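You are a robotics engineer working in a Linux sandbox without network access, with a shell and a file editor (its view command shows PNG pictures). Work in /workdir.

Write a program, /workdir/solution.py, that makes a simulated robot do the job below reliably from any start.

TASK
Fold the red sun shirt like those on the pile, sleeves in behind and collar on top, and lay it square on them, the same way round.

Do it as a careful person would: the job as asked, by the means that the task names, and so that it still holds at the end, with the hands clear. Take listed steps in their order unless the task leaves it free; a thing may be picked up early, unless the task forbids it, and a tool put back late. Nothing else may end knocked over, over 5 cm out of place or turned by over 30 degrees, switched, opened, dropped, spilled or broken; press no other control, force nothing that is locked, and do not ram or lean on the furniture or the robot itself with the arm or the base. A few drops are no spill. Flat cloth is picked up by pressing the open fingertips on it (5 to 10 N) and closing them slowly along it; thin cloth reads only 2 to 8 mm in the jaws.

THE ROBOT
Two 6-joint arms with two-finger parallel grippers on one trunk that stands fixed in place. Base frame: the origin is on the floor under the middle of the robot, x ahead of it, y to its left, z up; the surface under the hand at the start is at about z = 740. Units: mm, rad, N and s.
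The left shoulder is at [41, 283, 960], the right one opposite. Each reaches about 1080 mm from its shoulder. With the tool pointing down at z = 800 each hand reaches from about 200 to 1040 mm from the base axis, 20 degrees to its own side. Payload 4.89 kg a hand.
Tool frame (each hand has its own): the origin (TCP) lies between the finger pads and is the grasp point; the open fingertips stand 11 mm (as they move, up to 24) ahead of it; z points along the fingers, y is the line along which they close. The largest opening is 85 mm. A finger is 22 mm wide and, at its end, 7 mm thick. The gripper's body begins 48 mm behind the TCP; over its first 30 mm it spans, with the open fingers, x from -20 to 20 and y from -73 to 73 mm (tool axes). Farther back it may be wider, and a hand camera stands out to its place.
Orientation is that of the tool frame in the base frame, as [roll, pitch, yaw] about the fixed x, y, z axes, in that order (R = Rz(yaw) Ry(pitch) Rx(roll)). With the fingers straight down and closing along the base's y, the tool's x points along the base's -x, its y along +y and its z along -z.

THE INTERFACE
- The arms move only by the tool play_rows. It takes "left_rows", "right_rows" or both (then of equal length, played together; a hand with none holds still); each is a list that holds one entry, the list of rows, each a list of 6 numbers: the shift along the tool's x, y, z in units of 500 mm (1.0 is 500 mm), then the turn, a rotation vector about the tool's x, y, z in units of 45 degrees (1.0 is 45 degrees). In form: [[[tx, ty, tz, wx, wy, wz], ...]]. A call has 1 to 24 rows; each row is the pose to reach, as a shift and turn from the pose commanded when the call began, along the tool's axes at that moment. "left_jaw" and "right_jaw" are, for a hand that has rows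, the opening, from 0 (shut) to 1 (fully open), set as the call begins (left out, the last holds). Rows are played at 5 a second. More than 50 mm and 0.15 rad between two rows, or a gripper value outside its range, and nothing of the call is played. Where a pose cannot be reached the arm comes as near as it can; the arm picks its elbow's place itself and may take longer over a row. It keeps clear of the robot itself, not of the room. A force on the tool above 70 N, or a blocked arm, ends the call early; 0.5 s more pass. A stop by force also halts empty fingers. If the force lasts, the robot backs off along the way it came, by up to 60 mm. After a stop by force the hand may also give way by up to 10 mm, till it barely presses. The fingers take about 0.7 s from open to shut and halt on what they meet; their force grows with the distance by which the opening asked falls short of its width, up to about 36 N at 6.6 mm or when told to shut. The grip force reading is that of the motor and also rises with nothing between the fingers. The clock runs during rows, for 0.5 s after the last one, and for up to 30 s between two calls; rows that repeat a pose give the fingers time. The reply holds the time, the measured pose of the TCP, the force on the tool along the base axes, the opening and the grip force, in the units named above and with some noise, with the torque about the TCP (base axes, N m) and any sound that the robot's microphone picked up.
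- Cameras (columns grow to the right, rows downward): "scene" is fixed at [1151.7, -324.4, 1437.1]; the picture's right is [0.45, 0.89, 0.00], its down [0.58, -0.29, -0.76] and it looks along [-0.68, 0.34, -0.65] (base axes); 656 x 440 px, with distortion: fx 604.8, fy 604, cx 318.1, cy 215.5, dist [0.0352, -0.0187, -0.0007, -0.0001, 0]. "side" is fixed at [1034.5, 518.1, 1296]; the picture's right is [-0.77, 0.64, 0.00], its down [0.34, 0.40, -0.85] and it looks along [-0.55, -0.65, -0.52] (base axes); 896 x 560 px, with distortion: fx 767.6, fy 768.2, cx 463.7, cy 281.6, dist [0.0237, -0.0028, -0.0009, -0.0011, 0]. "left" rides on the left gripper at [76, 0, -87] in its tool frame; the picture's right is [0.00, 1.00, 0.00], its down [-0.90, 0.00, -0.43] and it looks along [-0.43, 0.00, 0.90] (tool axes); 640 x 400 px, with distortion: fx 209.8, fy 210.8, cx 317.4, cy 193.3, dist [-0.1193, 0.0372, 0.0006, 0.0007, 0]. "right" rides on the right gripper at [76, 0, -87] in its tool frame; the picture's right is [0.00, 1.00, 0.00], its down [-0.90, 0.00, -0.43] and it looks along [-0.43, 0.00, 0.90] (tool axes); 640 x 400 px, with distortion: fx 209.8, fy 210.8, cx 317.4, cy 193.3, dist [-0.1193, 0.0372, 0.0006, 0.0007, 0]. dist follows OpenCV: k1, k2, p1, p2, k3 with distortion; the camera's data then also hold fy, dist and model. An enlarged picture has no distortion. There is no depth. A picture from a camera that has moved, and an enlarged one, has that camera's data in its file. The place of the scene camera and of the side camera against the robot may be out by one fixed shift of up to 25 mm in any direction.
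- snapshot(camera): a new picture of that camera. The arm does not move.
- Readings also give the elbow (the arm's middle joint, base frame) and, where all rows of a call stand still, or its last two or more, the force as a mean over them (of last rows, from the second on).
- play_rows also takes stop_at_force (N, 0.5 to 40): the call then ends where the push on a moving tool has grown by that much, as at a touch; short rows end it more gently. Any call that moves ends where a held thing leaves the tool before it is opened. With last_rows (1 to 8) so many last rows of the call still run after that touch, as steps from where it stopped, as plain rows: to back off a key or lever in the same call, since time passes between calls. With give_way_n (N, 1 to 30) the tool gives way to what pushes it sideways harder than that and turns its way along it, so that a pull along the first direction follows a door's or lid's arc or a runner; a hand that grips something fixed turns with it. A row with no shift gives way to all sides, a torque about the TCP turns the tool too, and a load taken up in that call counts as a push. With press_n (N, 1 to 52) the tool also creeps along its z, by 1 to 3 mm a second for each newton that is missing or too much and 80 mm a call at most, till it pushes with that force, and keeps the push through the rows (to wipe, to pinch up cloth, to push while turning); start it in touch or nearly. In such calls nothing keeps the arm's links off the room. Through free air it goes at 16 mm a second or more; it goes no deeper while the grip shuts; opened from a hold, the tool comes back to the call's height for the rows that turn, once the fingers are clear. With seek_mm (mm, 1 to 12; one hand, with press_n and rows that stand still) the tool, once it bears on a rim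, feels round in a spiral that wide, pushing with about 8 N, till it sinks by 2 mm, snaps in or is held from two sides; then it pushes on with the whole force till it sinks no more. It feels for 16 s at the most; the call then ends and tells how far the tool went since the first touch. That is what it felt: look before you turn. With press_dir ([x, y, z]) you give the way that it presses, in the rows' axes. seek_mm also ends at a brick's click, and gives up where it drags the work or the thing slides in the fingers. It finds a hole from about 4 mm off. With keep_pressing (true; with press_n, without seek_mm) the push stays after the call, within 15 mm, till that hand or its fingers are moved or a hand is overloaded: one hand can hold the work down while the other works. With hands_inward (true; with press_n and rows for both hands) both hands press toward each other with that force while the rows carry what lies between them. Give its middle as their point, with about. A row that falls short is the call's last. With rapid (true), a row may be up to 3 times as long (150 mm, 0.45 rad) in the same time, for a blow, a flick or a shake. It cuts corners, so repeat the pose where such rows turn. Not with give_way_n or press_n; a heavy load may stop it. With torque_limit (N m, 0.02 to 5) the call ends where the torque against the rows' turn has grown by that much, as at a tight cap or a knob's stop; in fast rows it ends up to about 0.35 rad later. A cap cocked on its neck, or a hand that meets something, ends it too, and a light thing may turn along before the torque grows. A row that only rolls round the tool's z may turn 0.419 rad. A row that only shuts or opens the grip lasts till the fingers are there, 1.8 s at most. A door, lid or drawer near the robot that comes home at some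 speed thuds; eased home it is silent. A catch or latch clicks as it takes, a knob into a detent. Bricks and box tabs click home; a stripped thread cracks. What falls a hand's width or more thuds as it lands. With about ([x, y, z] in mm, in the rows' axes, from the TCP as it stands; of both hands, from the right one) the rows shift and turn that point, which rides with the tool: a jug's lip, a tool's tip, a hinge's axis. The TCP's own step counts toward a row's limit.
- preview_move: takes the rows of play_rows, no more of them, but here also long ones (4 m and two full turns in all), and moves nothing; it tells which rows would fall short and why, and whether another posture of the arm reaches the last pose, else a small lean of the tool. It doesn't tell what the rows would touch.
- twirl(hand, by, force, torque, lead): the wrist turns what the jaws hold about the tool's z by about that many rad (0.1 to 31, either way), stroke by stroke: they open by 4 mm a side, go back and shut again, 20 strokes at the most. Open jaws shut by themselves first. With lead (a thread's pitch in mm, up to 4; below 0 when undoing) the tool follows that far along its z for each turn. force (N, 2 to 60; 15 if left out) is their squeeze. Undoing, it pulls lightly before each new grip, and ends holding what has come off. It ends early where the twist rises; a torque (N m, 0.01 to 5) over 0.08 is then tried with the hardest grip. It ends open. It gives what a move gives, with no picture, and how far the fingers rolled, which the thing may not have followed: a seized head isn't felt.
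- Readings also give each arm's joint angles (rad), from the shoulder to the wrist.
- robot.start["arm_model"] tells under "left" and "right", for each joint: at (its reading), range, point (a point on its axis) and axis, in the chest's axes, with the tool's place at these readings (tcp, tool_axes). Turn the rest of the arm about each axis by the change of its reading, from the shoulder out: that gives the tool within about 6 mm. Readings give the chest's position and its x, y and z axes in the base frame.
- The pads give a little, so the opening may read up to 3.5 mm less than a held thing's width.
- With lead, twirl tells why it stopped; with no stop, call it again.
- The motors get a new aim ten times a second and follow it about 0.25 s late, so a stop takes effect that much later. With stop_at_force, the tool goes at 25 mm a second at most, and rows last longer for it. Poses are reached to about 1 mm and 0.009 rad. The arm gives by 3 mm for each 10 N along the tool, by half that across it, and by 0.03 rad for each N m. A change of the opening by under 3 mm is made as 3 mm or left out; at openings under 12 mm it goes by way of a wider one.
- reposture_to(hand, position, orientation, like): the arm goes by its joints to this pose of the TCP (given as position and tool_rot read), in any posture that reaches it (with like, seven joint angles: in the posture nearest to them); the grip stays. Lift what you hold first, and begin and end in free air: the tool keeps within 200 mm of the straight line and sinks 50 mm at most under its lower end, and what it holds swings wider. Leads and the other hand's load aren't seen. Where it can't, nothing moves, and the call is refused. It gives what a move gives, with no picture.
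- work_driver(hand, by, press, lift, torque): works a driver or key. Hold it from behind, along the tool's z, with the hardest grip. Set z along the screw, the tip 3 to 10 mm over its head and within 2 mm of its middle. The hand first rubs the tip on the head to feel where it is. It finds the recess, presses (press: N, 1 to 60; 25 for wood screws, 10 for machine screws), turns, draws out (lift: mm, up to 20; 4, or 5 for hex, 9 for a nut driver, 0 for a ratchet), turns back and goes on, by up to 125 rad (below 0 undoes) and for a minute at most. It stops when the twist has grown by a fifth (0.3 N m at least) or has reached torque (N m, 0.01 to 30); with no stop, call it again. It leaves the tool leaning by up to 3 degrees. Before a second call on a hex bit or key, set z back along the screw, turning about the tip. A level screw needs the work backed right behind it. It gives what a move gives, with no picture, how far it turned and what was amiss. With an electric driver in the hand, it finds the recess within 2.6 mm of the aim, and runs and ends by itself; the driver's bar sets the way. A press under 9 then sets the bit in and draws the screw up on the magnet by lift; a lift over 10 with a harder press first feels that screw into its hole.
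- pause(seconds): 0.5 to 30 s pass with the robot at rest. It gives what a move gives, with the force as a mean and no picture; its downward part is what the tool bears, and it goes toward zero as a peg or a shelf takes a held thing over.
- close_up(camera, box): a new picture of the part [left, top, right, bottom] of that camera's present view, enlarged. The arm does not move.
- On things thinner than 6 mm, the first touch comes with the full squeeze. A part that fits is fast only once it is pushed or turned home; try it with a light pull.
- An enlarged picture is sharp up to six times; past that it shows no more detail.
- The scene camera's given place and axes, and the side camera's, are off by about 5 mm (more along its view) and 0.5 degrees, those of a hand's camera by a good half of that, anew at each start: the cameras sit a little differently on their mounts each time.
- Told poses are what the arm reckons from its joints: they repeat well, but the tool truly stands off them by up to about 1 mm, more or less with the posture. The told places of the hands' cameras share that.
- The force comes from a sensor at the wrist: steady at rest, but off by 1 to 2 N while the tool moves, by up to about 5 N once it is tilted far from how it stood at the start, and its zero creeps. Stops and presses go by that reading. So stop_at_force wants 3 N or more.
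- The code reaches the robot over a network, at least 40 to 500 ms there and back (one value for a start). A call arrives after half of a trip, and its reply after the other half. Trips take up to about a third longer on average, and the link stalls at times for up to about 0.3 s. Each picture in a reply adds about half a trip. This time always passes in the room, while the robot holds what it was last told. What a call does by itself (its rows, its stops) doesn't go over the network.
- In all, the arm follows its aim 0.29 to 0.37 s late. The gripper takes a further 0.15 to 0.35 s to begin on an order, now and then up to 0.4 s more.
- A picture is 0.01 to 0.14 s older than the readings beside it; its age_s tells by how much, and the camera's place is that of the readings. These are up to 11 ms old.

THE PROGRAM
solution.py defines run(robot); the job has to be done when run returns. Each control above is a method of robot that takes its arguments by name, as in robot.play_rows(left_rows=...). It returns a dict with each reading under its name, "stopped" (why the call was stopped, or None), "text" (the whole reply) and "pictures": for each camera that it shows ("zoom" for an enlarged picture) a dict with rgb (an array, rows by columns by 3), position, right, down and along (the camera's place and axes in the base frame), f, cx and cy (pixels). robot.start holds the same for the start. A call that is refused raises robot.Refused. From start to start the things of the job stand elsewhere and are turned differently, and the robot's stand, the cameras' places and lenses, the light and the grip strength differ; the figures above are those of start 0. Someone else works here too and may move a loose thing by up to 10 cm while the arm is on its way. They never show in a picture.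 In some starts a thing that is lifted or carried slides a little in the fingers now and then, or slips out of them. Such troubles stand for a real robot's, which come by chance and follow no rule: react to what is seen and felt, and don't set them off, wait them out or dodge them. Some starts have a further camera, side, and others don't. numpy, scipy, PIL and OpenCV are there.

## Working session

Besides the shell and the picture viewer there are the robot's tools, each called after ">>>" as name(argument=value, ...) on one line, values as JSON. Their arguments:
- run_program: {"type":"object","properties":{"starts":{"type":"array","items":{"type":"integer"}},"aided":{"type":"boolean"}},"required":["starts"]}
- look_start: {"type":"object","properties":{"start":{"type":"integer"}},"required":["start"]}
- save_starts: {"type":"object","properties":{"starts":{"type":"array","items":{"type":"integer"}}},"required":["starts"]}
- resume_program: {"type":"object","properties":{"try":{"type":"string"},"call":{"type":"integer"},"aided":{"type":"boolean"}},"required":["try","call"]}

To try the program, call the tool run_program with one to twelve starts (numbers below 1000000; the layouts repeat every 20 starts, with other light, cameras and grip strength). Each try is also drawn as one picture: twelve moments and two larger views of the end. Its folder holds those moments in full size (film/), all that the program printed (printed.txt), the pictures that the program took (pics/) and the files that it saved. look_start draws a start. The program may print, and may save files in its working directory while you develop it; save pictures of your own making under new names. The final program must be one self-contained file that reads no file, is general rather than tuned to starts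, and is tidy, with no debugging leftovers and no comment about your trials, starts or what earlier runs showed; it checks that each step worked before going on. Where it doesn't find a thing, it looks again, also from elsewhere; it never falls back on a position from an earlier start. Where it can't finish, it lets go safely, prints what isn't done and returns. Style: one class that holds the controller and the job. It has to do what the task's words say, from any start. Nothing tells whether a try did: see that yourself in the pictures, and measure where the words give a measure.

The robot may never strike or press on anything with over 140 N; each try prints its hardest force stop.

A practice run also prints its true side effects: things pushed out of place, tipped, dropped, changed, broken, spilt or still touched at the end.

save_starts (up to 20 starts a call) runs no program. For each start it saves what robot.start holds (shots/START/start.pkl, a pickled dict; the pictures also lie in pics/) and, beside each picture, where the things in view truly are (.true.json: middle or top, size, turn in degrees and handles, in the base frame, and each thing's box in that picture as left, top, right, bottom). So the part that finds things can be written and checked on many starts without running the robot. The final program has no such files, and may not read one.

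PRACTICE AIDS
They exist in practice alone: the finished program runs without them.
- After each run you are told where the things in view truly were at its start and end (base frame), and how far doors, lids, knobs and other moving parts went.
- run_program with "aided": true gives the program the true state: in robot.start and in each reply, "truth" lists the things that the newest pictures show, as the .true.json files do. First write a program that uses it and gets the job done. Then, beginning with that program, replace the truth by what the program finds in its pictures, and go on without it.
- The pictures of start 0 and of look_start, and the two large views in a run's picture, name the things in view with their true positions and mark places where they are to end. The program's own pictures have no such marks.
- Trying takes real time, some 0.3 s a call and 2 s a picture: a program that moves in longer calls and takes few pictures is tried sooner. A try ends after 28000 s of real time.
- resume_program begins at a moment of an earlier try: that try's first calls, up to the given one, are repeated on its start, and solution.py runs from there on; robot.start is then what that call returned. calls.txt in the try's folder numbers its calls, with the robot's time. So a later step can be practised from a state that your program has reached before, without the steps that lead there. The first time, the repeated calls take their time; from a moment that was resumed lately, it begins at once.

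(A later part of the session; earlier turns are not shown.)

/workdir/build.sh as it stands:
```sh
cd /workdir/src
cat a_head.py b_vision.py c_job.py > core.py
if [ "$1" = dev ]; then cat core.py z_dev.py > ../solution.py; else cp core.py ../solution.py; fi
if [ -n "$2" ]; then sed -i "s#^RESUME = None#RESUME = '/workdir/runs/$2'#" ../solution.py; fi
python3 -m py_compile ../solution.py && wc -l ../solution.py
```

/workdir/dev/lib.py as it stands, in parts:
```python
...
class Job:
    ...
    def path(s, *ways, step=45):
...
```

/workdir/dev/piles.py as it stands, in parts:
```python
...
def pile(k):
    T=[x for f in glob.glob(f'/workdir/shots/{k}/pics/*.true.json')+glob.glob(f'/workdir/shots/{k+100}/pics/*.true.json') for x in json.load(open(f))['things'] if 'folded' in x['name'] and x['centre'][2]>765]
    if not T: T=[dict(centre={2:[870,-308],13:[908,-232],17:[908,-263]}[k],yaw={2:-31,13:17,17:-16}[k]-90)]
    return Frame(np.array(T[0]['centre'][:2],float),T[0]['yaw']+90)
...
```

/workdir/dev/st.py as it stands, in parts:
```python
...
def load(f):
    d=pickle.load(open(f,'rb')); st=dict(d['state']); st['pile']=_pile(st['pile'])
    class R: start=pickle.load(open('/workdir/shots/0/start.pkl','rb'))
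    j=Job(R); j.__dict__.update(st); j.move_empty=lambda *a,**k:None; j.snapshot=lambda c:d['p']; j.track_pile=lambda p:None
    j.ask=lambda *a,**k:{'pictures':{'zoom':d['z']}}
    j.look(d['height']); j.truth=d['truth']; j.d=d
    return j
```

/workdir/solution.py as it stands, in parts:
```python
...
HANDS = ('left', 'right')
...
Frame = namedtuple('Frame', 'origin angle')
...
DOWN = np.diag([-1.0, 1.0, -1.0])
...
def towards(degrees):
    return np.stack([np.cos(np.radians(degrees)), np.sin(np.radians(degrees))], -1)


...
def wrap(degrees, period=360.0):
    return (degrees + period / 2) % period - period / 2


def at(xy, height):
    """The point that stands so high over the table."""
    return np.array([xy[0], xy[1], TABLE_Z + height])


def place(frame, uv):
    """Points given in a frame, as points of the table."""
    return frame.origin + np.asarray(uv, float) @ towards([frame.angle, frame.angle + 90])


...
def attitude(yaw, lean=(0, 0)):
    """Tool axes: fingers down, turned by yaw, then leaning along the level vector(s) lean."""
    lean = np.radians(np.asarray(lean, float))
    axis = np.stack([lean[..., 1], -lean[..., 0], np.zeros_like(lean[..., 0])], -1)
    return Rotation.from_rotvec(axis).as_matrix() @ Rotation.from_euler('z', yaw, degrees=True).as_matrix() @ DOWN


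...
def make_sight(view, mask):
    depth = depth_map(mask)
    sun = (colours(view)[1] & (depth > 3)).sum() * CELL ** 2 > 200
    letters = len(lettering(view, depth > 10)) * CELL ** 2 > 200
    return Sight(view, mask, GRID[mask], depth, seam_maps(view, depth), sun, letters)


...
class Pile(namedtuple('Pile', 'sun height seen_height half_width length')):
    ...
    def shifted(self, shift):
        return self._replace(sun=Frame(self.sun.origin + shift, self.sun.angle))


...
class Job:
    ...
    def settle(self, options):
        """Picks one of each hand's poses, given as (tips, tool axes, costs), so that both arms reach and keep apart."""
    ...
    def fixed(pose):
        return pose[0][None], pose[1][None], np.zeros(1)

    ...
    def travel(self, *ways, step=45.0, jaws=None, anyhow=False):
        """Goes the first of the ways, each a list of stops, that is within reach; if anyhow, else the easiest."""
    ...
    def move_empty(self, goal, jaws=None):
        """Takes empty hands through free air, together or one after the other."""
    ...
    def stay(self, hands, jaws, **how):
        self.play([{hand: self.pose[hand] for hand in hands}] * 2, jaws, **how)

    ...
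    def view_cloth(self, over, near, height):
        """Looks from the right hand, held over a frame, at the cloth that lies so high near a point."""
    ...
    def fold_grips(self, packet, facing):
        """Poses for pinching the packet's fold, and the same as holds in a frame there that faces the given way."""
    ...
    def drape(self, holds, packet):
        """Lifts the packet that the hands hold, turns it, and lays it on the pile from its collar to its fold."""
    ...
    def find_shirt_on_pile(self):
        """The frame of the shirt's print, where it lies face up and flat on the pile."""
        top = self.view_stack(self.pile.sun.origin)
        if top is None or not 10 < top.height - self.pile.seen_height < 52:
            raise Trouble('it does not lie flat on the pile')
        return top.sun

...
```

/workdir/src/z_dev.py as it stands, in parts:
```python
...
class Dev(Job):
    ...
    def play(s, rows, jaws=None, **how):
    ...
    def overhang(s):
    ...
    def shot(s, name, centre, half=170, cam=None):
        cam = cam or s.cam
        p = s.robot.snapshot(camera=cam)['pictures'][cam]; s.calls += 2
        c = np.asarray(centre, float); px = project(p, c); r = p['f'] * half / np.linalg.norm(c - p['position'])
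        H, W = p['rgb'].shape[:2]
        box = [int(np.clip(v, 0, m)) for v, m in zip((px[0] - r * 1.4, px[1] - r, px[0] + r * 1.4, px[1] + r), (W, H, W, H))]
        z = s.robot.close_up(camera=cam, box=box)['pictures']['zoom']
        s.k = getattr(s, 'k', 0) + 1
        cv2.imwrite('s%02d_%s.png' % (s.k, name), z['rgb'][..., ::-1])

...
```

```bash
cd /workdir; ls runs/036_start10 runs/036_start14; cat dev/cat.py; cd dev; python3 - <<'E'
import cv2,glob,numpy as np
ims=[]
for r in ['036_start10','036_start13','036_start14','036_start5','036_start6','036_start7']:
    f=sorted(glob.glob('/workdir/runs/%s/*packet.png'%r))[-1]
    im=cv2.imread(f)
    # px=(600-y)/1.5, (1160-x)/1.5
    c=im[int((1160-890)/1.5):int((1160-610)/1.5), int((600-440)/1.5):int((600-80)/1.5)]
    c=cv2.resize(c,None,fx=2.2,fy=2.2,interpolation=cv2.INTER_CUBIC)
    cv2.putText(c,r,(5,20),0,.6,(255,255,255),2)
    ims.append(c)
cv2.imwrite('m.png',np.vstack([np.hstack(ims[:3]),np.hstack(ims[3:])]))
E
```

```text
runs/036_start10:
01_None.png
02_strip.png
03_pair.png
04_hem.png
05_fold.png
06_fold.png
07_packet.png
08_packet.png
calls.txt
film
film.png
log.txt
pics
printed.txt
s01_hang.png
s02_over.png
s03_end.png
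solution.py
st01.pkl
st02.pkl
st03.pkl
st04.pkl
st05.pkl
st06.pkl

runs/036_start14:
01_None.png
02_strip.png
03_pair.png
04_pair.png
05_hem.png
06_fold.png
07_fold.png
08_packet.png
09_None.png
10_strip.png
11_pair.png
12_strip.png
13_pair.png
14_hem.png
15_fold.png
16_fold.png
17_packet.png
18_packet.png
calls.txt
film
film.png
log.txt
pics
printed.txt
s01_hang.png
s02_end.png
solution.py
st01.pkl
st02.pkl
st03.pkl
st04.pkl
st05.pkl
st06.pkl
st07.pkl
st09.pkl
st10.pkl
st11.pkl
st12.pkl
st13.pkl
st14.pkl
st15.pkl
st16.pkl
import sys,cv2,numpy as np
# cat.py height files... : side by side
H=int(sys.argv[1]); ims=[cv2.imread(f) for f in sys.argv[2:]]
ims=[cv2.resize(i,(int(i.shape[1]*H/i.shape[0]),H),interpolation=cv2.INTER_AREA) for i in ims]
rows=[[]]
for i in ims:
    if sum(j.shape[1] for j in rows[-1])+i.shape[1]>2000 and rows[-1]: rows.append([])
    rows[-1].append(i)
rows=[np.hstack(r) for r in rows]; W=max(r.shape[1] for r in rows)
cv2.imwrite('/workdir/dev/m.png',np.vstack([np.pad(r,((0,2),(0,W-r.shape[1]),(0,0))) for r in rows]))
```

View /workdir/dev/m.png

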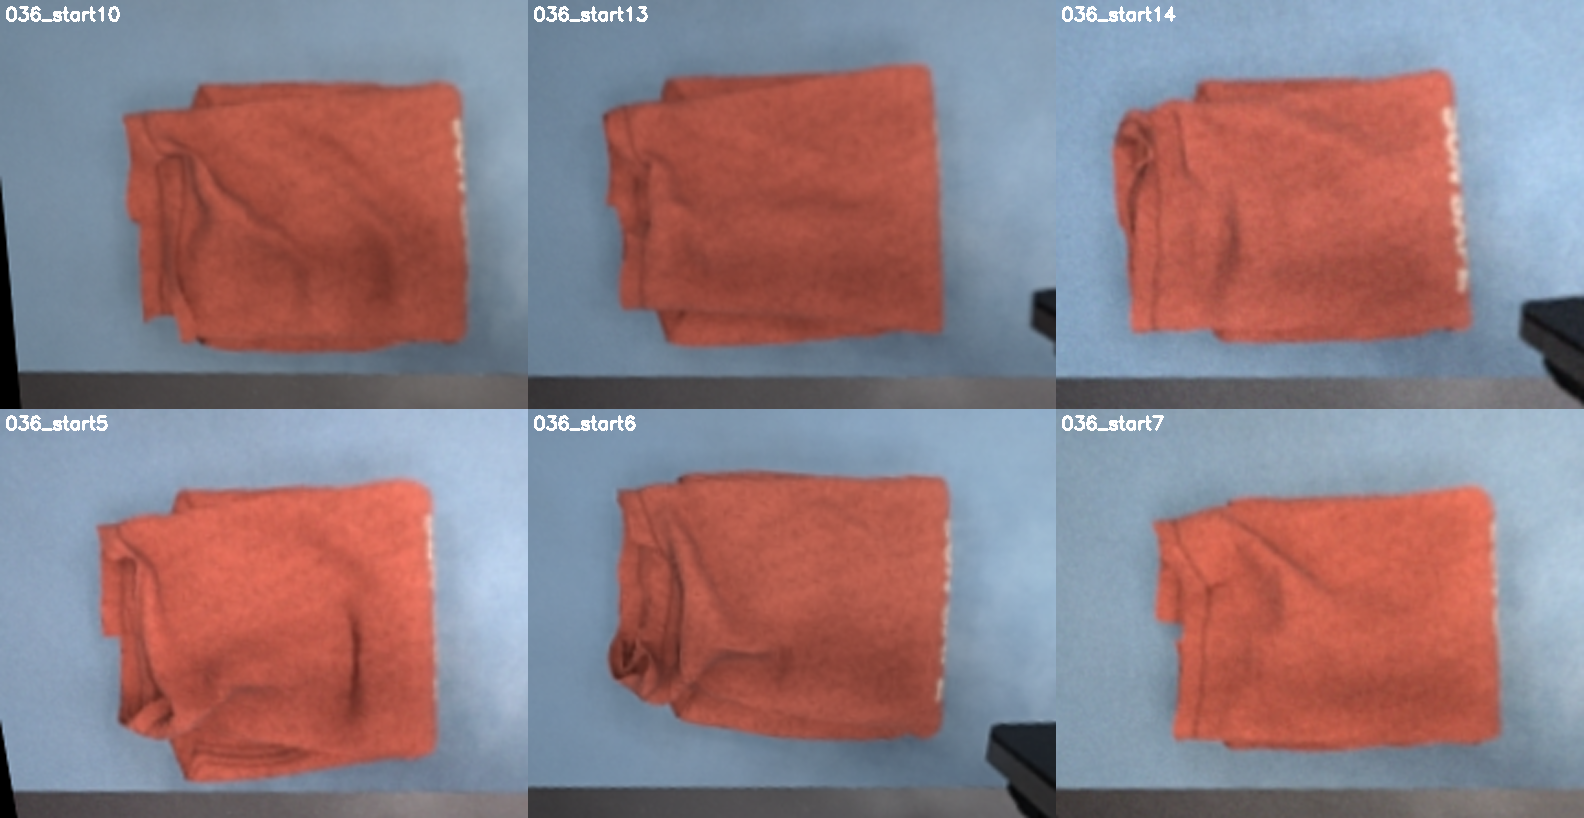

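```bash
cd /workdir; grep -E "press_n|>|stop_at" runs/036_start10/log.txt | cut -c1-140 | tail -60; tail -5 runs/036_start10/log.txt | cut -c1-900; cat runs/036_start10/printed.txt | tail -5; sed -n 105,120p runs/036_start10/calls.txt
```

```text
  > measure_pile [[871, -267]]
  > feel_height [[876, -265], 33.0]
    play 9 8 {'stop_at_force': 3} t 12.4 R [876, -265, 43] yaw-0 lean1 e43 w11.8  real 2
  > lay_by_one [[908, -85]]
    play 16 3 {'stop_at_force': 4} t 24.8 L [917, -87, 7] yaw-10 lean25 e11 w26.3  real 9
    play 17 2 {'press_n': 6} t 27.2 L [918, -86, 7] yaw-10 lean25 e0 w3.0  real 11
  > lay_by_two [[[830, 470], [818, 80]]]
  > hang [[830, 470], [818, 80]]
    play 27 3 {'stop_at_force': 4} t 52.0 L [828, 469, 4] yaw-2 lean0 e8 w25.9  real 9
    play 28 2 {'press_n': 6} t 58.1 L [828, 469, 4] yaw-2 lean0 e0 w5.2  real 31
    play 29 3 {'stop_at_force': 4} t 60.3 R [822, 80, 6] yaw8 lean5 e10 w25.9  real 14
    play 30 2 {'press_n': 6} t 62.9 R [822, 80, 6] yaw8 lean5 e1 w1.5  real 17
    play 32 7 {'stop_at_force': 3} t 70.6 L [809, 346, 455] yaw-5 lean7 e23 w3.0 R [764, -156, 455] yaw5 lean10 e23 w1.5  real 18
  > lay_by_hem [1.4, False, False]
  > hang [[926, 304], [935, 19]]
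    play 42 3 {'stop_at_force': 4} t 92.8 L [926, 305, 3] yaw2 lean0 e7 w25.9  real 6
    play 43 2 {'press_n': 6} t 95.1 L [926, 304, 3] yaw2 lean0 e1 w3.0  real 10
    play 44 3 {'stop_at_force': 4} t 97.2 R [942, 20, 8] yaw12 lean25 e12 w25.9  real 9
    play 45 2 {'press_n': 6} t 99.5 R [942, 21, 8] yaw12 lean25 e1 w2.2  real 10
    play 47 7 {'stop_at_force': 3} t 105.0 L [800, 249, 455] yaw-5 lean10 e121 w3.0 R [773, -58, 455] yaw5 lean15 e121 w2.2  real 8
  > fold_sides [[[884, 335], 83.4]]
  > fold_side [[[884, 335], 83.4], 1]
  > turn_over [[[[645, 267], [899, 237]], [[691, -50], [814, -65]]], 173.4, 0.6, 15]
    play 58 3 {'stop_at_force': 4} t 135.9 L [646, 266, 3] yaw-87 lean0 e7 w25.9  real 7
    play 59 2 {'press_n': 6} t 138.8 L [646, 267, 3] yaw-87 lean0 e1 w1.9  real 13
    play 60 3 {'stop_at_force': 4} t 141.1 R [691, -51, 4] yaw73 lean0 e8 w26.3  real 10
    play 61 2 {'press_n': 6} t 143.5 R [692, -51, 4] yaw73 lean0 e1 w2.2  real 12
  > slide_shirt_near [[[884, 335], 83.4]]
    play 66 4 {'stop_at_force': 4} t 158.2 L [810, 262, -8] yaw-0 lean0 e10 w85.1  real 7
    play 67 4 {'stop_at_force': 4} t 161.3 R [786, -6, -5] yaw-0 lean0 e13 w85.1  real 16
    play 68 2 {'press_n': 5} t 162.6 L [810, 262, -8] yaw-0 lean0 e0 w85.1 R [786, -6, -6] yaw-0 lean0 e0 w85.5  real 6
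    play 69 9 {'press_n': 5} t 165.3 L [670, 255, -8] yaw-0 lean0 e1 w85.5 R [677, -15, -7] yaw-0 lean0 e1 w85.8  real 13
  > turn_cuff_in [[[729, 329], 90.2], 1]
  > fold_side [[[729, 329], 90.2], -1]
  > turn_over [[[[966, 231], [694, 230]], [[877, -79], [752, -79]]], 180.2, 0.6, 15]
    play 76 3 {'stop_at_force': 4} t 178.6 L [969, 222, 6] yaw-80 lean20 e10 w26.3  real 7
    play 77 2 {'press_n': 6} t 180.9 L [969, 222, 6] yaw-80 lean20 e0 w1.9  real 10
    play 78 3 {'stop_at_force': 4} t 183.2 R [877, -79, 4] yaw80 lean0 e8 w25.5  real 10
    play 79 2 {'press_n': 6} t 186.1 R [877, -79, 4] yaw80 lean0 e1 w3.0  real 15
  > turn_cuff_in [[[737, 329], 89.8], -1]
  > fold_hem [[[737, 329], 89.8]]
  > turn_over [[[[676, -84], [674, 328]], [[796, -88], [794, 331]]], 89.8, 0.6, 25]
    play 88 3 {'stop_at_force': 4} t 205.8 R [684, -83, 13] yaw10 lean40 e17 w35.9  real 6
    play 89 2 {'press_n': 6} t 208.1 R [684, -83, 13] yaw10 lean40 e0 w1.9  real 14
    play 90 3 {'stop_at_force': 4} t 210.8 L [797, -89, 3] yaw-10 lean0 e7 w35.9  real 20
    play 91 2 {'press_n': 6} t 213.0 L [797, -89, 4] yaw-10 lean0 e1 w3.7  real 17
  > stack [[[733, 140], 89.8]]
    play 102 4 {'stop_at_force': 4} t 239.2 R [917, -272, 29] yaw-7 lean0 e10 w84.7  real 4
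    play 103 2 {'press_n': 8} t 240.5 R [917, -271, 25] yaw-7 lean0 e4 w85.1  real 3
    play 104 9 {'press_n': 8} t 243.3 R [845, -262, 24] yaw-7 lean0 e2 w85.8  real 6
    play 114 3 {'stop_at_force': 4} t 262.0 L [805, 136, 10] yaw1 lean20 e14 w40.3  real 27
    play 115 2 {'press_n': 6} t 264.1 L [805, 136, 11] yaw1 lean20 e1 w1.5  real 32
    play 116 3 {'stop_at_force': 4} t 266.6 R [682, 133, 11] yaw1 lean15 e16 w40.0  real 42
    play 117 2 {'press_n': 6} t 268.6 R [683, 133, 13] yaw1 lean15 e2 w4.1  real 31
  > push_pile_back []
    play 137 4  t 312.1 R [759, -252, 130] yaw-6 lean35 e1 w85.1  real 2
    play 138 6  t 314.2 L [660, 500, 360] yaw-0 lean0 e0 w85.1 R [760, -329, 250] yaw0 lean0 e1 w85.1  real 2
TRUTH None
OTHERS []
END t 314.2 edges 626.75 568.5
105 244.6 s play_rows
106 246.8 s play_rows
107 247.0 s snapshot
108 248.9 s play_rows
109 249.2 s snapshot
110 253.5 s play_rows
111 253.7 s snapshot
112 258.2 s play_rows
113 259.6 s play_rows
114 262.0 s play_rows
115 264.1 s play_rows
116 266.6 s play_rows
117 268.6 s play_rows
118 274.6 s play_rows
119 277.3 s play_rows
120 277.6 s snapshot
```

```bash
cd /workdir; python3 dev/cat.py 330 runs/036_start{10,13,5,7}/s*over.png runs/036_start{10,13,14,5,7}/s*hang.png runs/036_start{10,13,14,5,7}/s*end.png 2>&1 | tail -1; ls runs/036_start{13,5,7}/s*png
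```

```text
AttributeError: 'NoneType' object has no attribute 'shape'
runs/036_start13/s01_hang.png
runs/036_start13/s02_over.png
runs/036_start13/s03_end.png
runs/036_start5/s01_hang.png
runs/036_start5/s02_over.png
runs/036_start5/s03_over.png
runs/036_start5/s04_end.png
runs/036_start7/s01_hang.png
runs/036_start7/s02_end.png
```

View /workdir/dev/m.png

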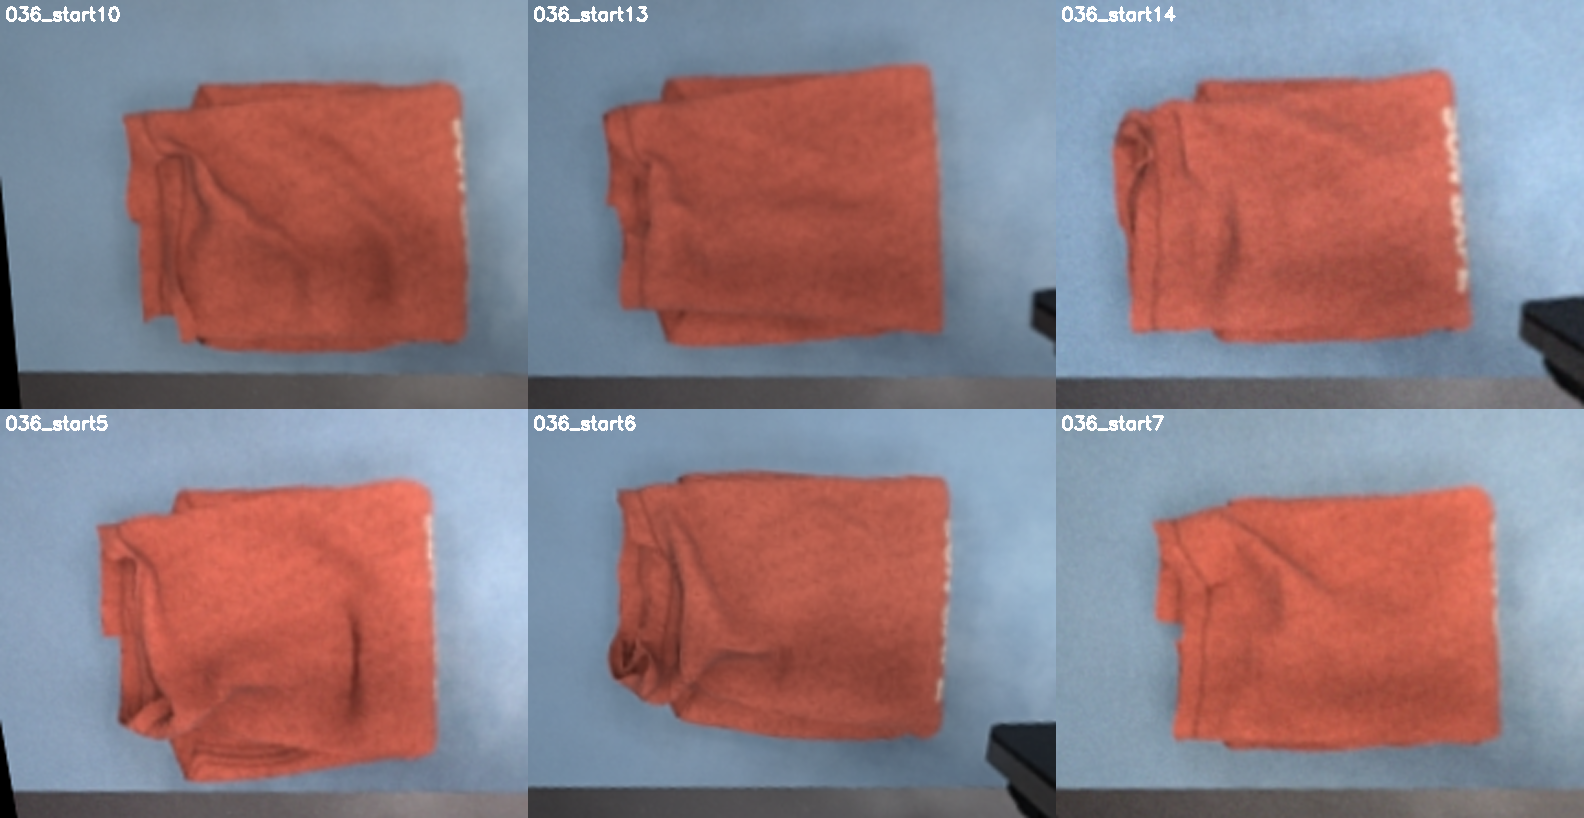

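```bash
cd /workdir; python3 dev/cat.py 400 runs/036_start{10,13,5}/s*over.png runs/036_start{10,13,14,5,7}/s*end.png runs/036_start{10,13,14}/s*hang.png 2>&1 | tail -1
```

```text
(no output)
```

View /workdir/dev/m.png

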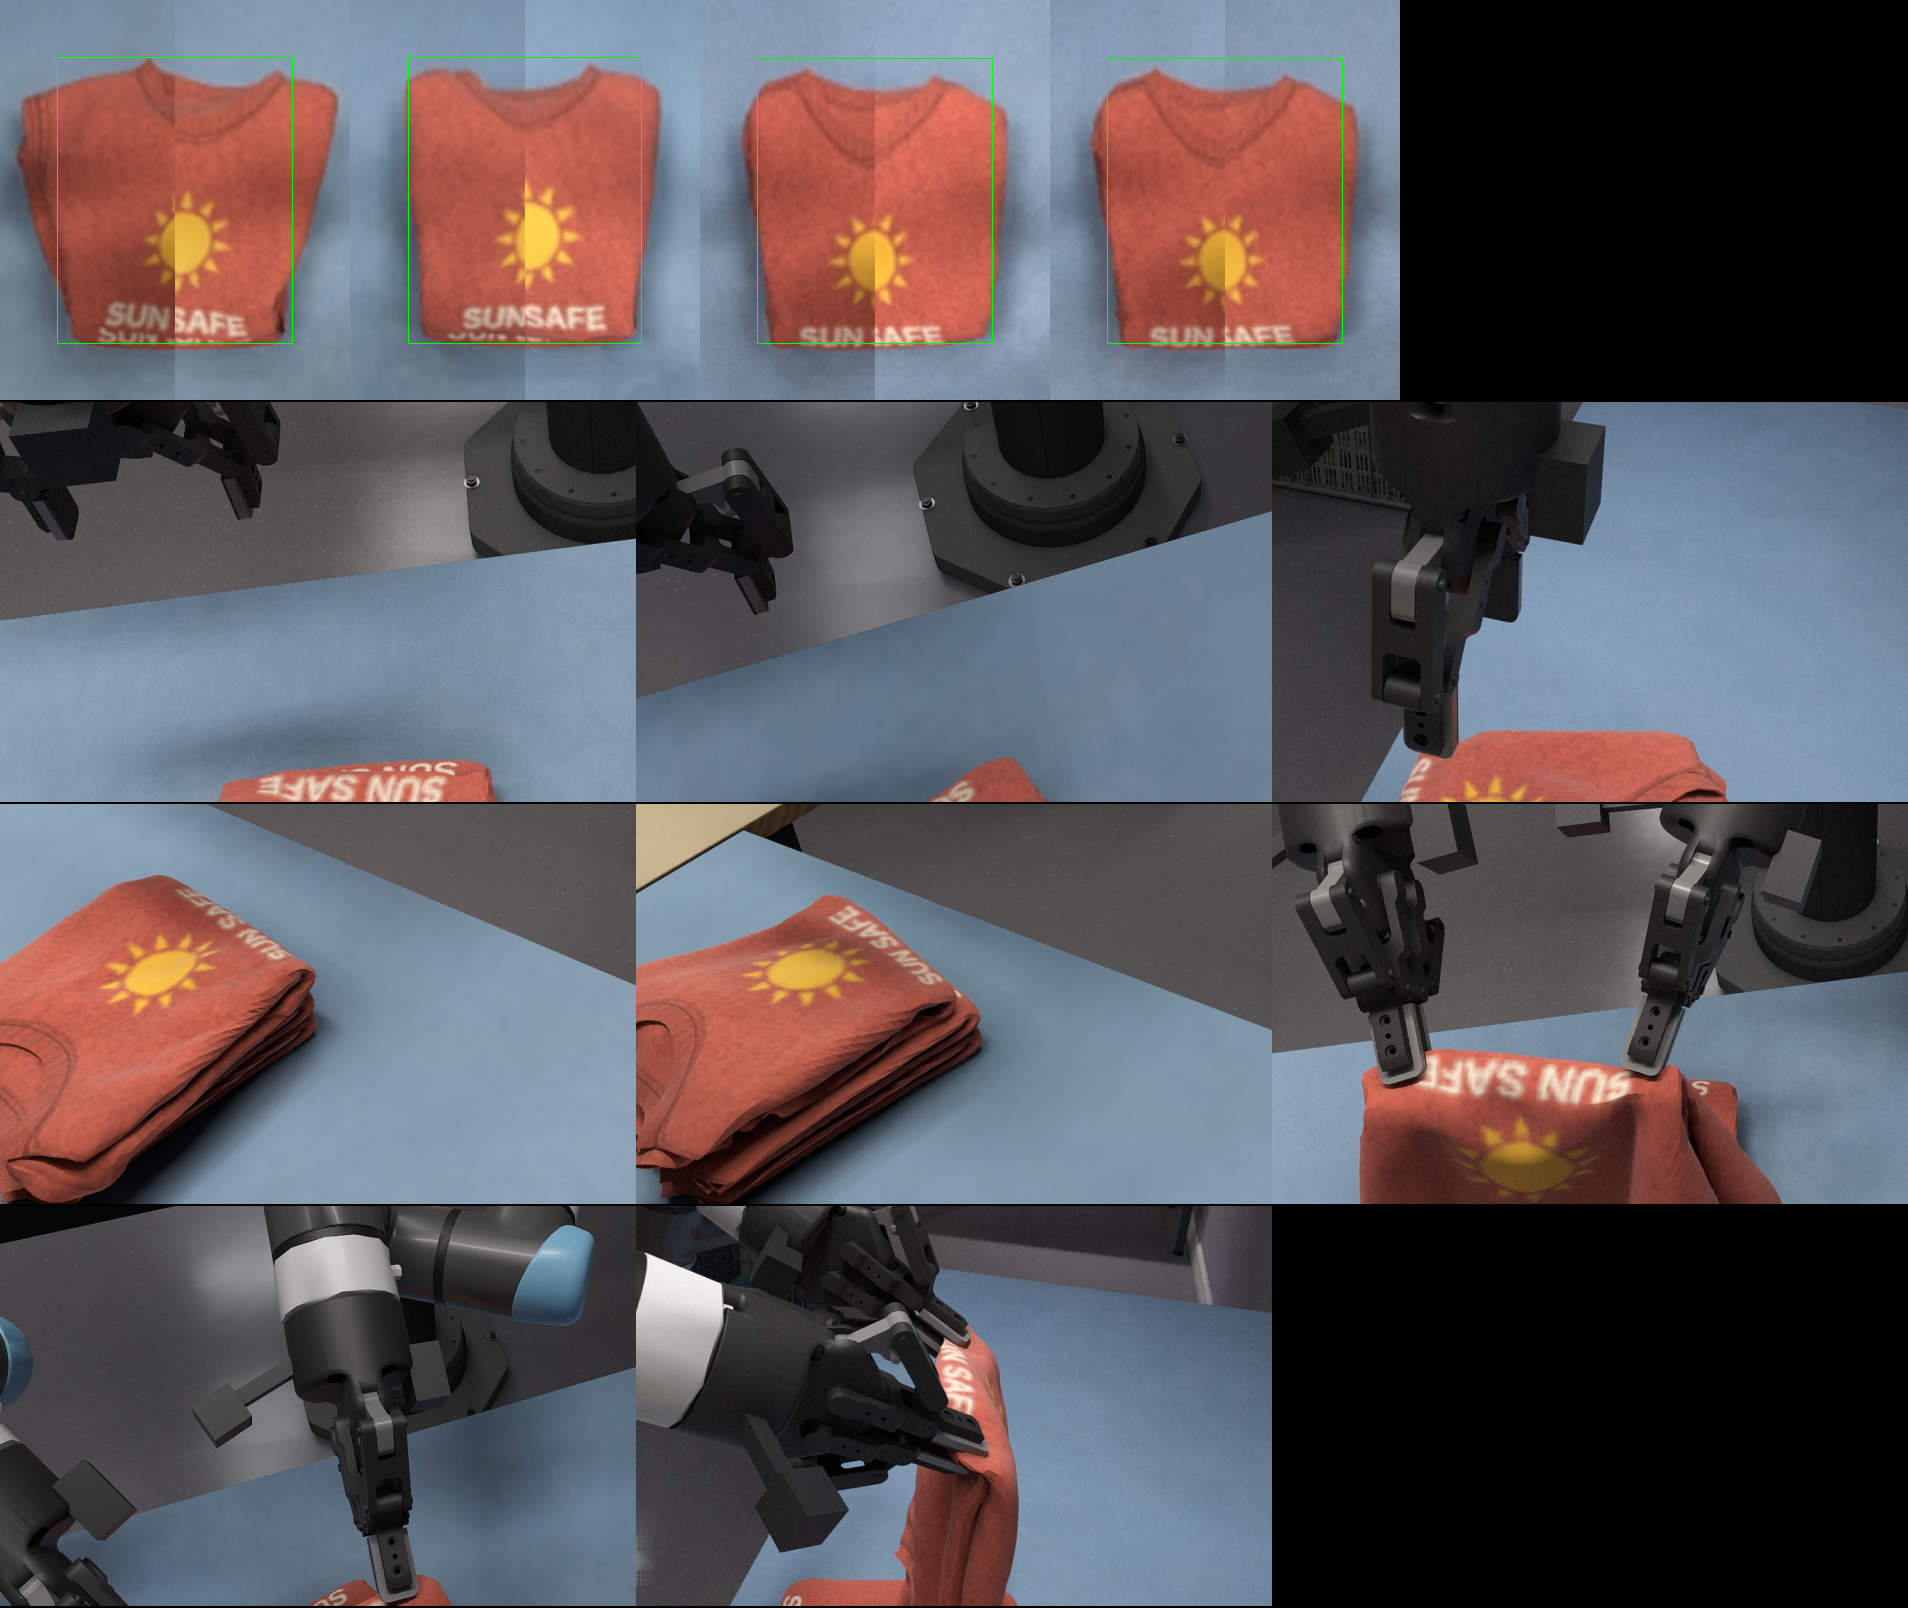

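```bash
cd /workdir; ls runs/036_start13/pics | tail -12; cat dev/hc.py | head -20; for f in $(ls runs/036_start13/pics/*scene*.json | tail -1) $(ls runs/036_start13/pics/*zoom*.json | tail -1); do echo $f; cat $f | tr -d ' \n' | cut -c1-900; echo; done; tail -8 runs/036_start13/log.txt | cut -c1-200
```

```text
194_right.json
194_right.png
196_right.json
196_right.png
198_right.json
198_right.png
200_right.json
200_right.png
202_side.json
202_side.png
203_zoom.json
203_zoom.png
import sys,glob,json,cv2,numpy as np
sys.path.insert(0,'/workdir/src')
from core import *
def pic(f):
    j=json.load(open(f[:-4]+'.json')); p={k:(np.array(v) if isinstance(v,list) else v) for k,v in j.items()}
    p['rgb']=cv2.imread(f)[...,::-1].copy(); return p
if __name__=='__main__':
    for d in sys.argv[1:]:
        fs=sorted(glob.glob('/workdir/runs/%s/pics/*.png'%d))
        print(d,[(f.split('/')[-1][:-4],int(pic(f)['position'][2]-740)) for f in fs if ('left' in f or 'right' in f) and pic(f)['position'][2]<900])
runs/036_start13/pics/000_scene.json
{"position":[885.4,488.4,1490.8],"right":[-0.8652,0.5014,0.0],"down":[0.341,0.5884,-0.7332],"along":[-0.3676,-0.6344,-0.6801],"f":604.8,"cx":318.1,"cy":215.5,"fy":604.0,"dist":[0.0352,-0.0187,-0.0007,-0.0001,0],"model":"radial","age_s":0.012}

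runs/036_start13/pics/203_zoom.json
{"position":[1116.7,-168.3,1489.1],"right":[0.3308,0.9437,0.0],"down":[0.6987,-0.245,-0.6722],"along":[-0.6343,0.2224,-0.7404],"f":1550.5,"cx":761.3,"cy":-36.0,"age_s":0.027}

  > push_pile_back []
  < push_pile_back False
  > push_pile_back []
  < push_pile_back False
    play 164 4  t 386.6 L [660, 501, 361] yaw-0 lean0 e1 w84.8 R [759, -329, 249] yaw-0 lean0 e2 w85.1  real 2
TRUTH None
OTHERS []
END t 386.6 edges 632.75 571.5
```

```bash
cd /workdir; cp -r src src_036; python3 - <<'E'
import re
s=open('src/z_dev.py').read()
s=s.replace("        z = s.robot.close_up(camera=cam, box=box)['pictures']['zoom']\n","        if min(box[2] - box[0], box[3] - box[1]) < 40:\n            return\n        z = s.robot.close_up(camera=cam, box=box)['pictures']['zoom']\n")
open('src/z_dev.py','w').write(s)
E
cat > dev/exp_i.py <<'E'

V = dict(tilt=12, force=8, opening=40, inset=13, first=True, full=False)
def _work(s):
    s.home = s.pile
    s.pile = s.pile.shifted(np.array([-62, 8.]))
    packet = Frame(np.array([744., 122.]), 91.3)
    s.sight = make_sight(*s.view_cloth(Frame(place(packet, (45, 0)), packet.angle - 180), place(packet, (100, 0)), 8))
    facing = wrap(packet.angle + 180)
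    grips, holds = s.fold_grips(Frame(place(packet, (V['inset'] - 13, 0)), packet.angle), facing)
    roll = attitude(0, V['tilt'] * towards(packet.angle)) @ DOWN
    grips = {h: (tip, roll @ axes) for h, (tip, axes) in grips.items()}
    print('strain', s.settle({h: s.fixed(grips[h]) for h in HANDS})[1])
    top = 25
    s.move_empty({h: (at(grips[h][0], top + 70), grips[h][1]) for h in HANDS}, jaws={h: V['opening'] for h in HANDS})
    s.travel([{h: (at(grips[h][0], top + 14), grips[h][1]) for h in HANDS}], anyhow=True)
    for hand in HANDS:
        spot, axes = grips[hand][0][:2], grips[hand][1]
        s.play([{hand: (at(spot, height), axes)} for height in np.linspace(top + 14, -4, 4)[1:]], stop_at_force=4)
        if V['first']:
            s.stay([hand], None, press_n=V['force'], press_dir=(-axes[2]).tolist())
        s.shot('open', at(spot, 15), 50)
        s.stay([hand], {hand: 0}, press_n=V['force'], press_dir=(-axes[2]).tolist())
        s.shot('shut', at(spot, 15), 50)
    if V['full']:
        s.drape(holds, Frame(packet.origin, facing))
        print(s.find_shirt_on_pile()); s.overhang()
    s.robot.pause(seconds=0.5)
    raise SystemExit
def _run(s):
    try:
        _work(s)
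    except SystemExit:
        pass
Dev.run = _run
E
bash build.sh dev 036_start10/st06.pkl; cat dev/exp_i.py >> solution.py; grep -E "STACK|packet" runs/036_start10/log.txt; python3 -c "
import pickle,sys
sys.path.insert(0,'src')
print(pickle.load(open('runs/036_start10/st06.pkl','rb'))['state'])"; ls runs/036_start10/pics | grep -c side
```

```text
1439 ../solution.py
STACK ([876, -265], -6.7, 33.0) call 7
packet 232 185 [743. 122.] 91.2 0.92
STACK ([876, -266], -6.6, 32.0) call 100
STACK ([806, -257], -6.2, 33.0) call 109
packet 232 185 [744. 122.] 91.3 0.92
STACK ([811, -266], -9.8, 57.5) call 129
{'near_edge': np.float64(626.75), 'left_edge': np.float64(568.5), 'laid': None, 'held': [array([695.14263915, 221.63515873]), array([753.24541199, -78.63626475])], 'pile': ((array([ 875.85949506, -265.14105379]), -6.656928480606163), np.float64(42.90429978049758), np.float64(33.0), np.float64(94.0335995906236), np.float64(229.29489995913679)), 'home': None}
6
```

```bash
cd /workdir; sed -i 's/np.array(\[-62, 8.\])/np.array([-70, 8.])/' dev/exp_i.py; bash build.sh dev 036_start10/st06.pkl; cat dev/exp_i.py >> solution.py
```

```text
1439 ../solution.py
```

>>> resume_program(try="036_start10", call=111)

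```text
start 10: the program ran to its end; ended at 278 s after 21 calls; force stops 0; side effects: shirt pile was pushed out of place; shirt is still touched; picture: runs/037_start10/film.png
truly, at the start (base frame, mm): red sun shirt middle [822.0, 9.0, 766.0], its own corners (two of the hem, then the upper outer ends) [[840.0, 1.0, 741.0], [806.0, 60.0, 741.0], [784.0, 96.0, 745.0], [888.0, -64.0, 741.0]], the middle of its top edge [822.0, 124.0, 741.0], 24% lying open; folded sun shirt middle [907.0, -271.0, 771.0], turned -97.0 degrees; folded sun shirt middle [916.0, -287.0, 750.0], turned -100.0 degrees
truly, at the end (base frame, mm): red sun shirt middle [739.0, 213.0, 751.0], its own corners (two of the hem, then the upper outer ends) [[750.0, 342.0, 742.0], [705.0, 326.0, 742.0], [753.0, 211.0, 758.0], [690.0, 227.0, 755.0]], the middle of its top edge [741.0, 306.0, 742.0], 25% lying open; folded sun shirt middle [837.0, -263.0, 771.0], turned -97.0 degrees; folded sun shirt middle [847.0, -278.0, 750.0], turned -100.0 degrees
```

```bash
cd /workdir; cat runs/037_start10/log.txt | cut -c1-170; python3 dev/cat.py 400 runs/037_start10/s0[1-4]*.png
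```

```text
    play 1 1  t 255.0 L [660, 500, 360] yaw-0 lean0 e1 w36.3 R [743, 167, 269] yaw-89 lean15 e1 w84.7  real 1
strain 172.75848439033552
    play 3 14  t 259.9 L [803, 136, 94] yaw3 lean23 e1 w40.3 R [683, 134, 95] yaw-0 lean19 e0 w40.0  real 2
    play 4 2  t 261.2 L [803, 137, 38] yaw3 lean23 e1 w40.3 R [683, 133, 39] yaw-0 lean19 e0 w40.0  real 2
    play 5 3 {'stop_at_force': 4} t 263.7 L [803, 136, 7] yaw3 lean23 e11 w40.3  real 7
    play 6 2 {'press_n': 8} t 265.0 L [803, 135, 7] yaw3 lean23 e1 w40.7  real 5
    play 9 2 {'press_n': 8} t 267.9 L [804, 136, 9] yaw3 lean23 e2 w3.3  real 12
    play 12 3 {'stop_at_force': 4} t 271.2 R [682, 133, 8] yaw-0 lean19 e12 w40.0  real 18
    play 13 2 {'press_n': 8} t 272.6 R [682, 133, 7] yaw-0 lean19 e0 w40.3  real 7
    play 16 2 {'press_n': 8} t 275.2 R [683, 134, 10] yaw-0 lean19 e3 w6.3  real 11
TRUTH None
OTHERS []
END t 275.2 edges 626.75 568.5
```

View /workdir/dev/m.png

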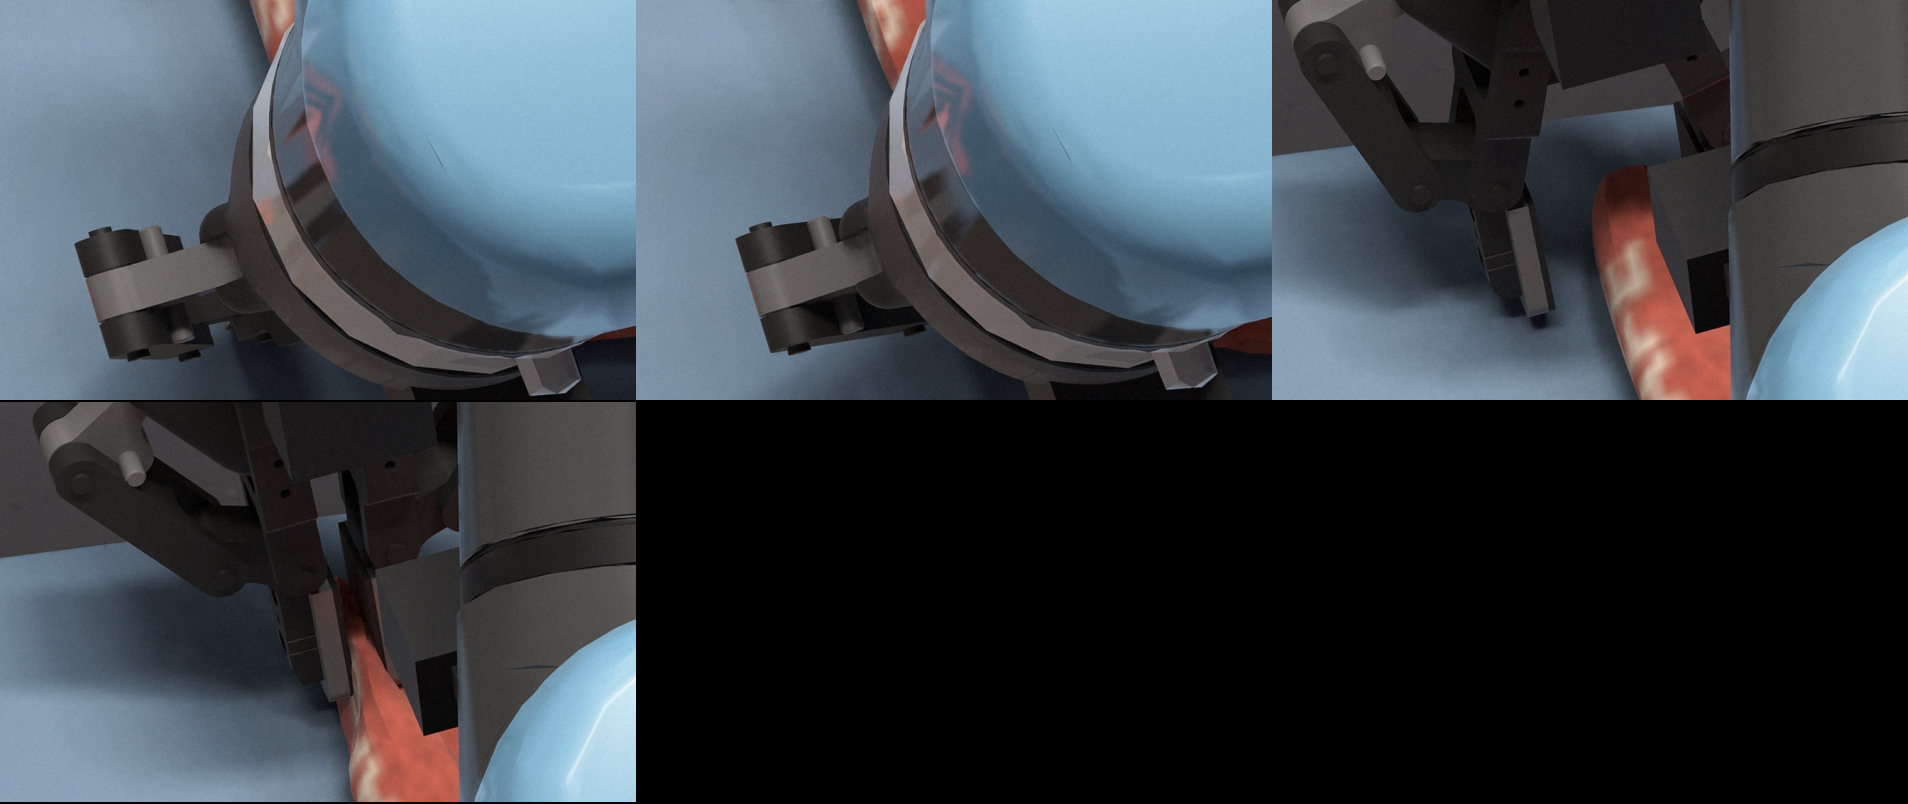

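```bash
cd /workdir; sed -i "s/^V = .*/V = dict(tilt=22, force=6, opening=40, inset=13, first=False, full=False)/; /s.shot('open'/d; /s.shot('shut'/d" dev/exp_i.py; bash build.sh dev 036_start10/st06.pkl; cat dev/exp_i.py >> solution.py
```

```text
1439 ../solution.py
```

>>> resume_program(try="036_start10", call=111)

```text
start 10: the program ran to its end; ended at 274 s after 11 calls; force stops 0; side effects: shirt pile was pushed out of place; shirt is still touched; picture: runs/038_start10/film.png
truly, at the start (base frame, mm): red sun shirt middle [822.0, 9.0, 766.0], its own corners (two of the hem, then the upper outer ends) [[840.0, 1.0, 741.0], [806.0, 60.0, 741.0], [784.0, 96.0, 745.0], [888.0, -64.0, 741.0]], the middle of its top edge [822.0, 124.0, 741.0], 24% lying open; folded sun shirt middle [907.0, -271.0, 771.0], turned -97.0 degrees; folded sun shirt middle [916.0, -287.0, 750.0], turned -100.0 degrees
truly, at the end (base frame, mm): red sun shirt middle [741.0, 217.0, 752.0], its own corners (two of the hem, then the upper outer ends) [[759.0, 344.0, 742.0], [711.0, 329.0, 743.0], [754.0, 217.0, 758.0], [692.0, 232.0, 757.0]], the middle of its top edge [745.0, 313.0, 742.0], 26% lying open; folded sun shirt middle [837.0, -263.0, 771.0], turned -97.0 degrees; folded sun shirt middle [847.0, -278.0, 750.0], turned -100.0 degrees
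```

```bash
cd /workdir; cat runs/038_start10/log.txt | cut -c1-170; sed -i "s/^V = .*/V = dict(tilt=14, force=6, opening=50, inset=18, first=False, full=False)/" dev/exp_i.py; bash build.sh dev 036_start10/st06.pkl; cat dev/exp_i.py >> solution.py
```

```text
    play 1 1  t 254.9 L [660, 500, 360] yaw-0 lean0 e0 w36.3 R [744, 167, 270] yaw-89 lean15 e1 w84.7  real 1
strain 26104.535894565663
    play 3 15  t 259.8 L [799, 146, 101] yaw5 lean27 e13 w40.3 R [684, 134, 96] yaw-2 lean26 e1 w40.0  real 4
   ! left hand out of reach, approached as far as the arm can: row 15 (row 15: joint 3 at its end (1 is at the shoulder); short by 14.0 mm and 0.07 rad)
    play 4 2  t 261.1 L [801, 139, 49] yaw5 lean29 e11 w40.3 R [684, 133, 39] yaw-2 lean26 e1 w40.0  real 2
   ! left hand out of reach, approached as far as the arm can: row 2 (row 2: joint 3 at its end (1 is at the shoulder); short by 11.0 mm and 0.017 rad)
    play 5 3 {'stop_at_force': 4} t 263.9 L [804, 136, 11] yaw5 lean29 e15 w40.3  real 9
    play 6 2 {'press_n': 6} t 266.8 L [803, 136, 8] yaw5 lean29 e3 w3.3  real 23
    play 7 3 {'stop_at_force': 4} t 269.1 R [683, 133, 12] yaw-2 lean26 e16 w40.0  real 21
    play 8 2 {'press_n': 6} t 271.5 R [684, 134, 12] yaw-2 lean26 e1 w4.8  real 27
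TRUTH None
OTHERS []
END t 271.5 edges 626.75 568.5
1439 ../solution.py
```

>>> resume_program(try="036_start10", call=111)

```text
start 10: the program ran to its end; ended at 272 s after 11 calls; force stops 0; side effects: shirt pile was pushed out of place; shirt is still touched; picture: runs/039_start10/film.png
truly, at the start (base frame, mm): red sun shirt middle [822.0, 9.0, 766.0], its own corners (two of the hem, then the upper outer ends) [[840.0, 1.0, 741.0], [806.0, 60.0, 741.0], [784.0, 96.0, 745.0], [888.0, -64.0, 741.0]], the middle of its top edge [822.0, 124.0, 741.0], 24% lying open; folded sun shirt middle [907.0, -271.0, 771.0], turned -97.0 degrees; folded sun shirt middle [916.0, -287.0, 750.0], turned -100.0 degrees
truly, at the end (base frame, mm): red sun shirt middle [740.0, 214.0, 752.0], its own corners (two of the hem, then the upper outer ends) [[756.0, 340.0, 742.0], [706.0, 324.0, 742.0], [753.0, 214.0, 757.0], [691.0, 226.0, 757.0]], the middle of its top edge [742.0, 309.0, 742.0], 25% lying open; folded sun shirt middle [837.0, -263.0, 771.0], turned -97.0 degrees; folded sun shirt middle [847.0, -278.0, 750.0], turned -100.0 degrees
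```

```bash
cd /workdir; cat runs/039_start10/log.txt | cut -c1-170
```

```text
    play 1 1  t 254.9 L [660, 500, 360] yaw-0 lean0 e0 w36.3 R [744, 167, 270] yaw-89 lean15 e1 w84.7  real 1
strain 219.19949829616505
    play 3 14  t 259.6 L [804, 141, 95] yaw4 lean24 e0 w50.3 R [684, 139, 95] yaw-1 lean20 e1 w50.0  real 2
    play 4 2  t 260.9 L [803, 142, 38] yaw4 lean24 e1 w50.3 R [684, 138, 39] yaw-1 lean20 e1 w50.0  real 2
    play 5 3 {'stop_at_force': 4} t 263.4 L [803, 141, 8] yaw4 lean24 e12 w50.3  real 7
    play 6 2 {'press_n': 6} t 265.5 L [804, 142, 10] yaw4 lean24 e2 w6.3  real 13
    play 7 3 {'stop_at_force': 4} t 268.0 R [683, 139, 8] yaw-1 lean20 e12 w50.0  real 16
    play 8 2 {'press_n': 6} t 270.2 R [684, 139, 10] yaw-1 lean20 e2 w6.7  real 17
TRUTH None
OTHERS []
END t 270.2 edges 626.75 568.5
```

```bash
cd /workdir; sed -i "s/^V = .*/V = dict(tilt=14, force=6, opening=50, inset=18, first=False, full=True)/" dev/exp_i.py; bash build.sh dev 036_start10/st06.pkl; cat dev/exp_i.py >> solution.py
```

```text
1439 ../solution.py
```

>>> resume_program(try="036_start10", call=111)

```text
start 10: the program ran to its end; ended at 307 s after 27 calls; force stops 0; side effects: shirt pile was pushed out of place; picture: runs/040_start10/film.png
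truly, at the start (base frame, mm): red sun shirt middle [822.0, 9.0, 766.0], its own corners (two of the hem, then the upper outer ends) [[840.0, 1.0, 741.0], [806.0, 60.0, 741.0], [784.0, 96.0, 745.0], [888.0, -64.0, 741.0]], the middle of its top edge [822.0, 124.0, 741.0], 24% lying open; folded sun shirt middle [907.0, -271.0, 771.0], turned -97.0 degrees; folded sun shirt middle [916.0, -287.0, 750.0], turned -100.0 degrees
truly, at the end (base frame, mm): red sun shirt middle [821.0, -261.0, 798.0], its own corners (two of the hem, then the upper outer ends) [[918.0, -226.0, 796.0], [912.0, -313.0, 793.0], [850.0, -241.0, 797.0], [852.0, -302.0, 791.0]], the middle of its top edge [922.0, -276.0, 794.0], 25% lying open; folded sun shirt middle [833.0, -262.0, 771.0], turned -97.0 degrees; folded sun shirt middle [842.0, -277.0, 750.0], turned -99.0 degrees
```

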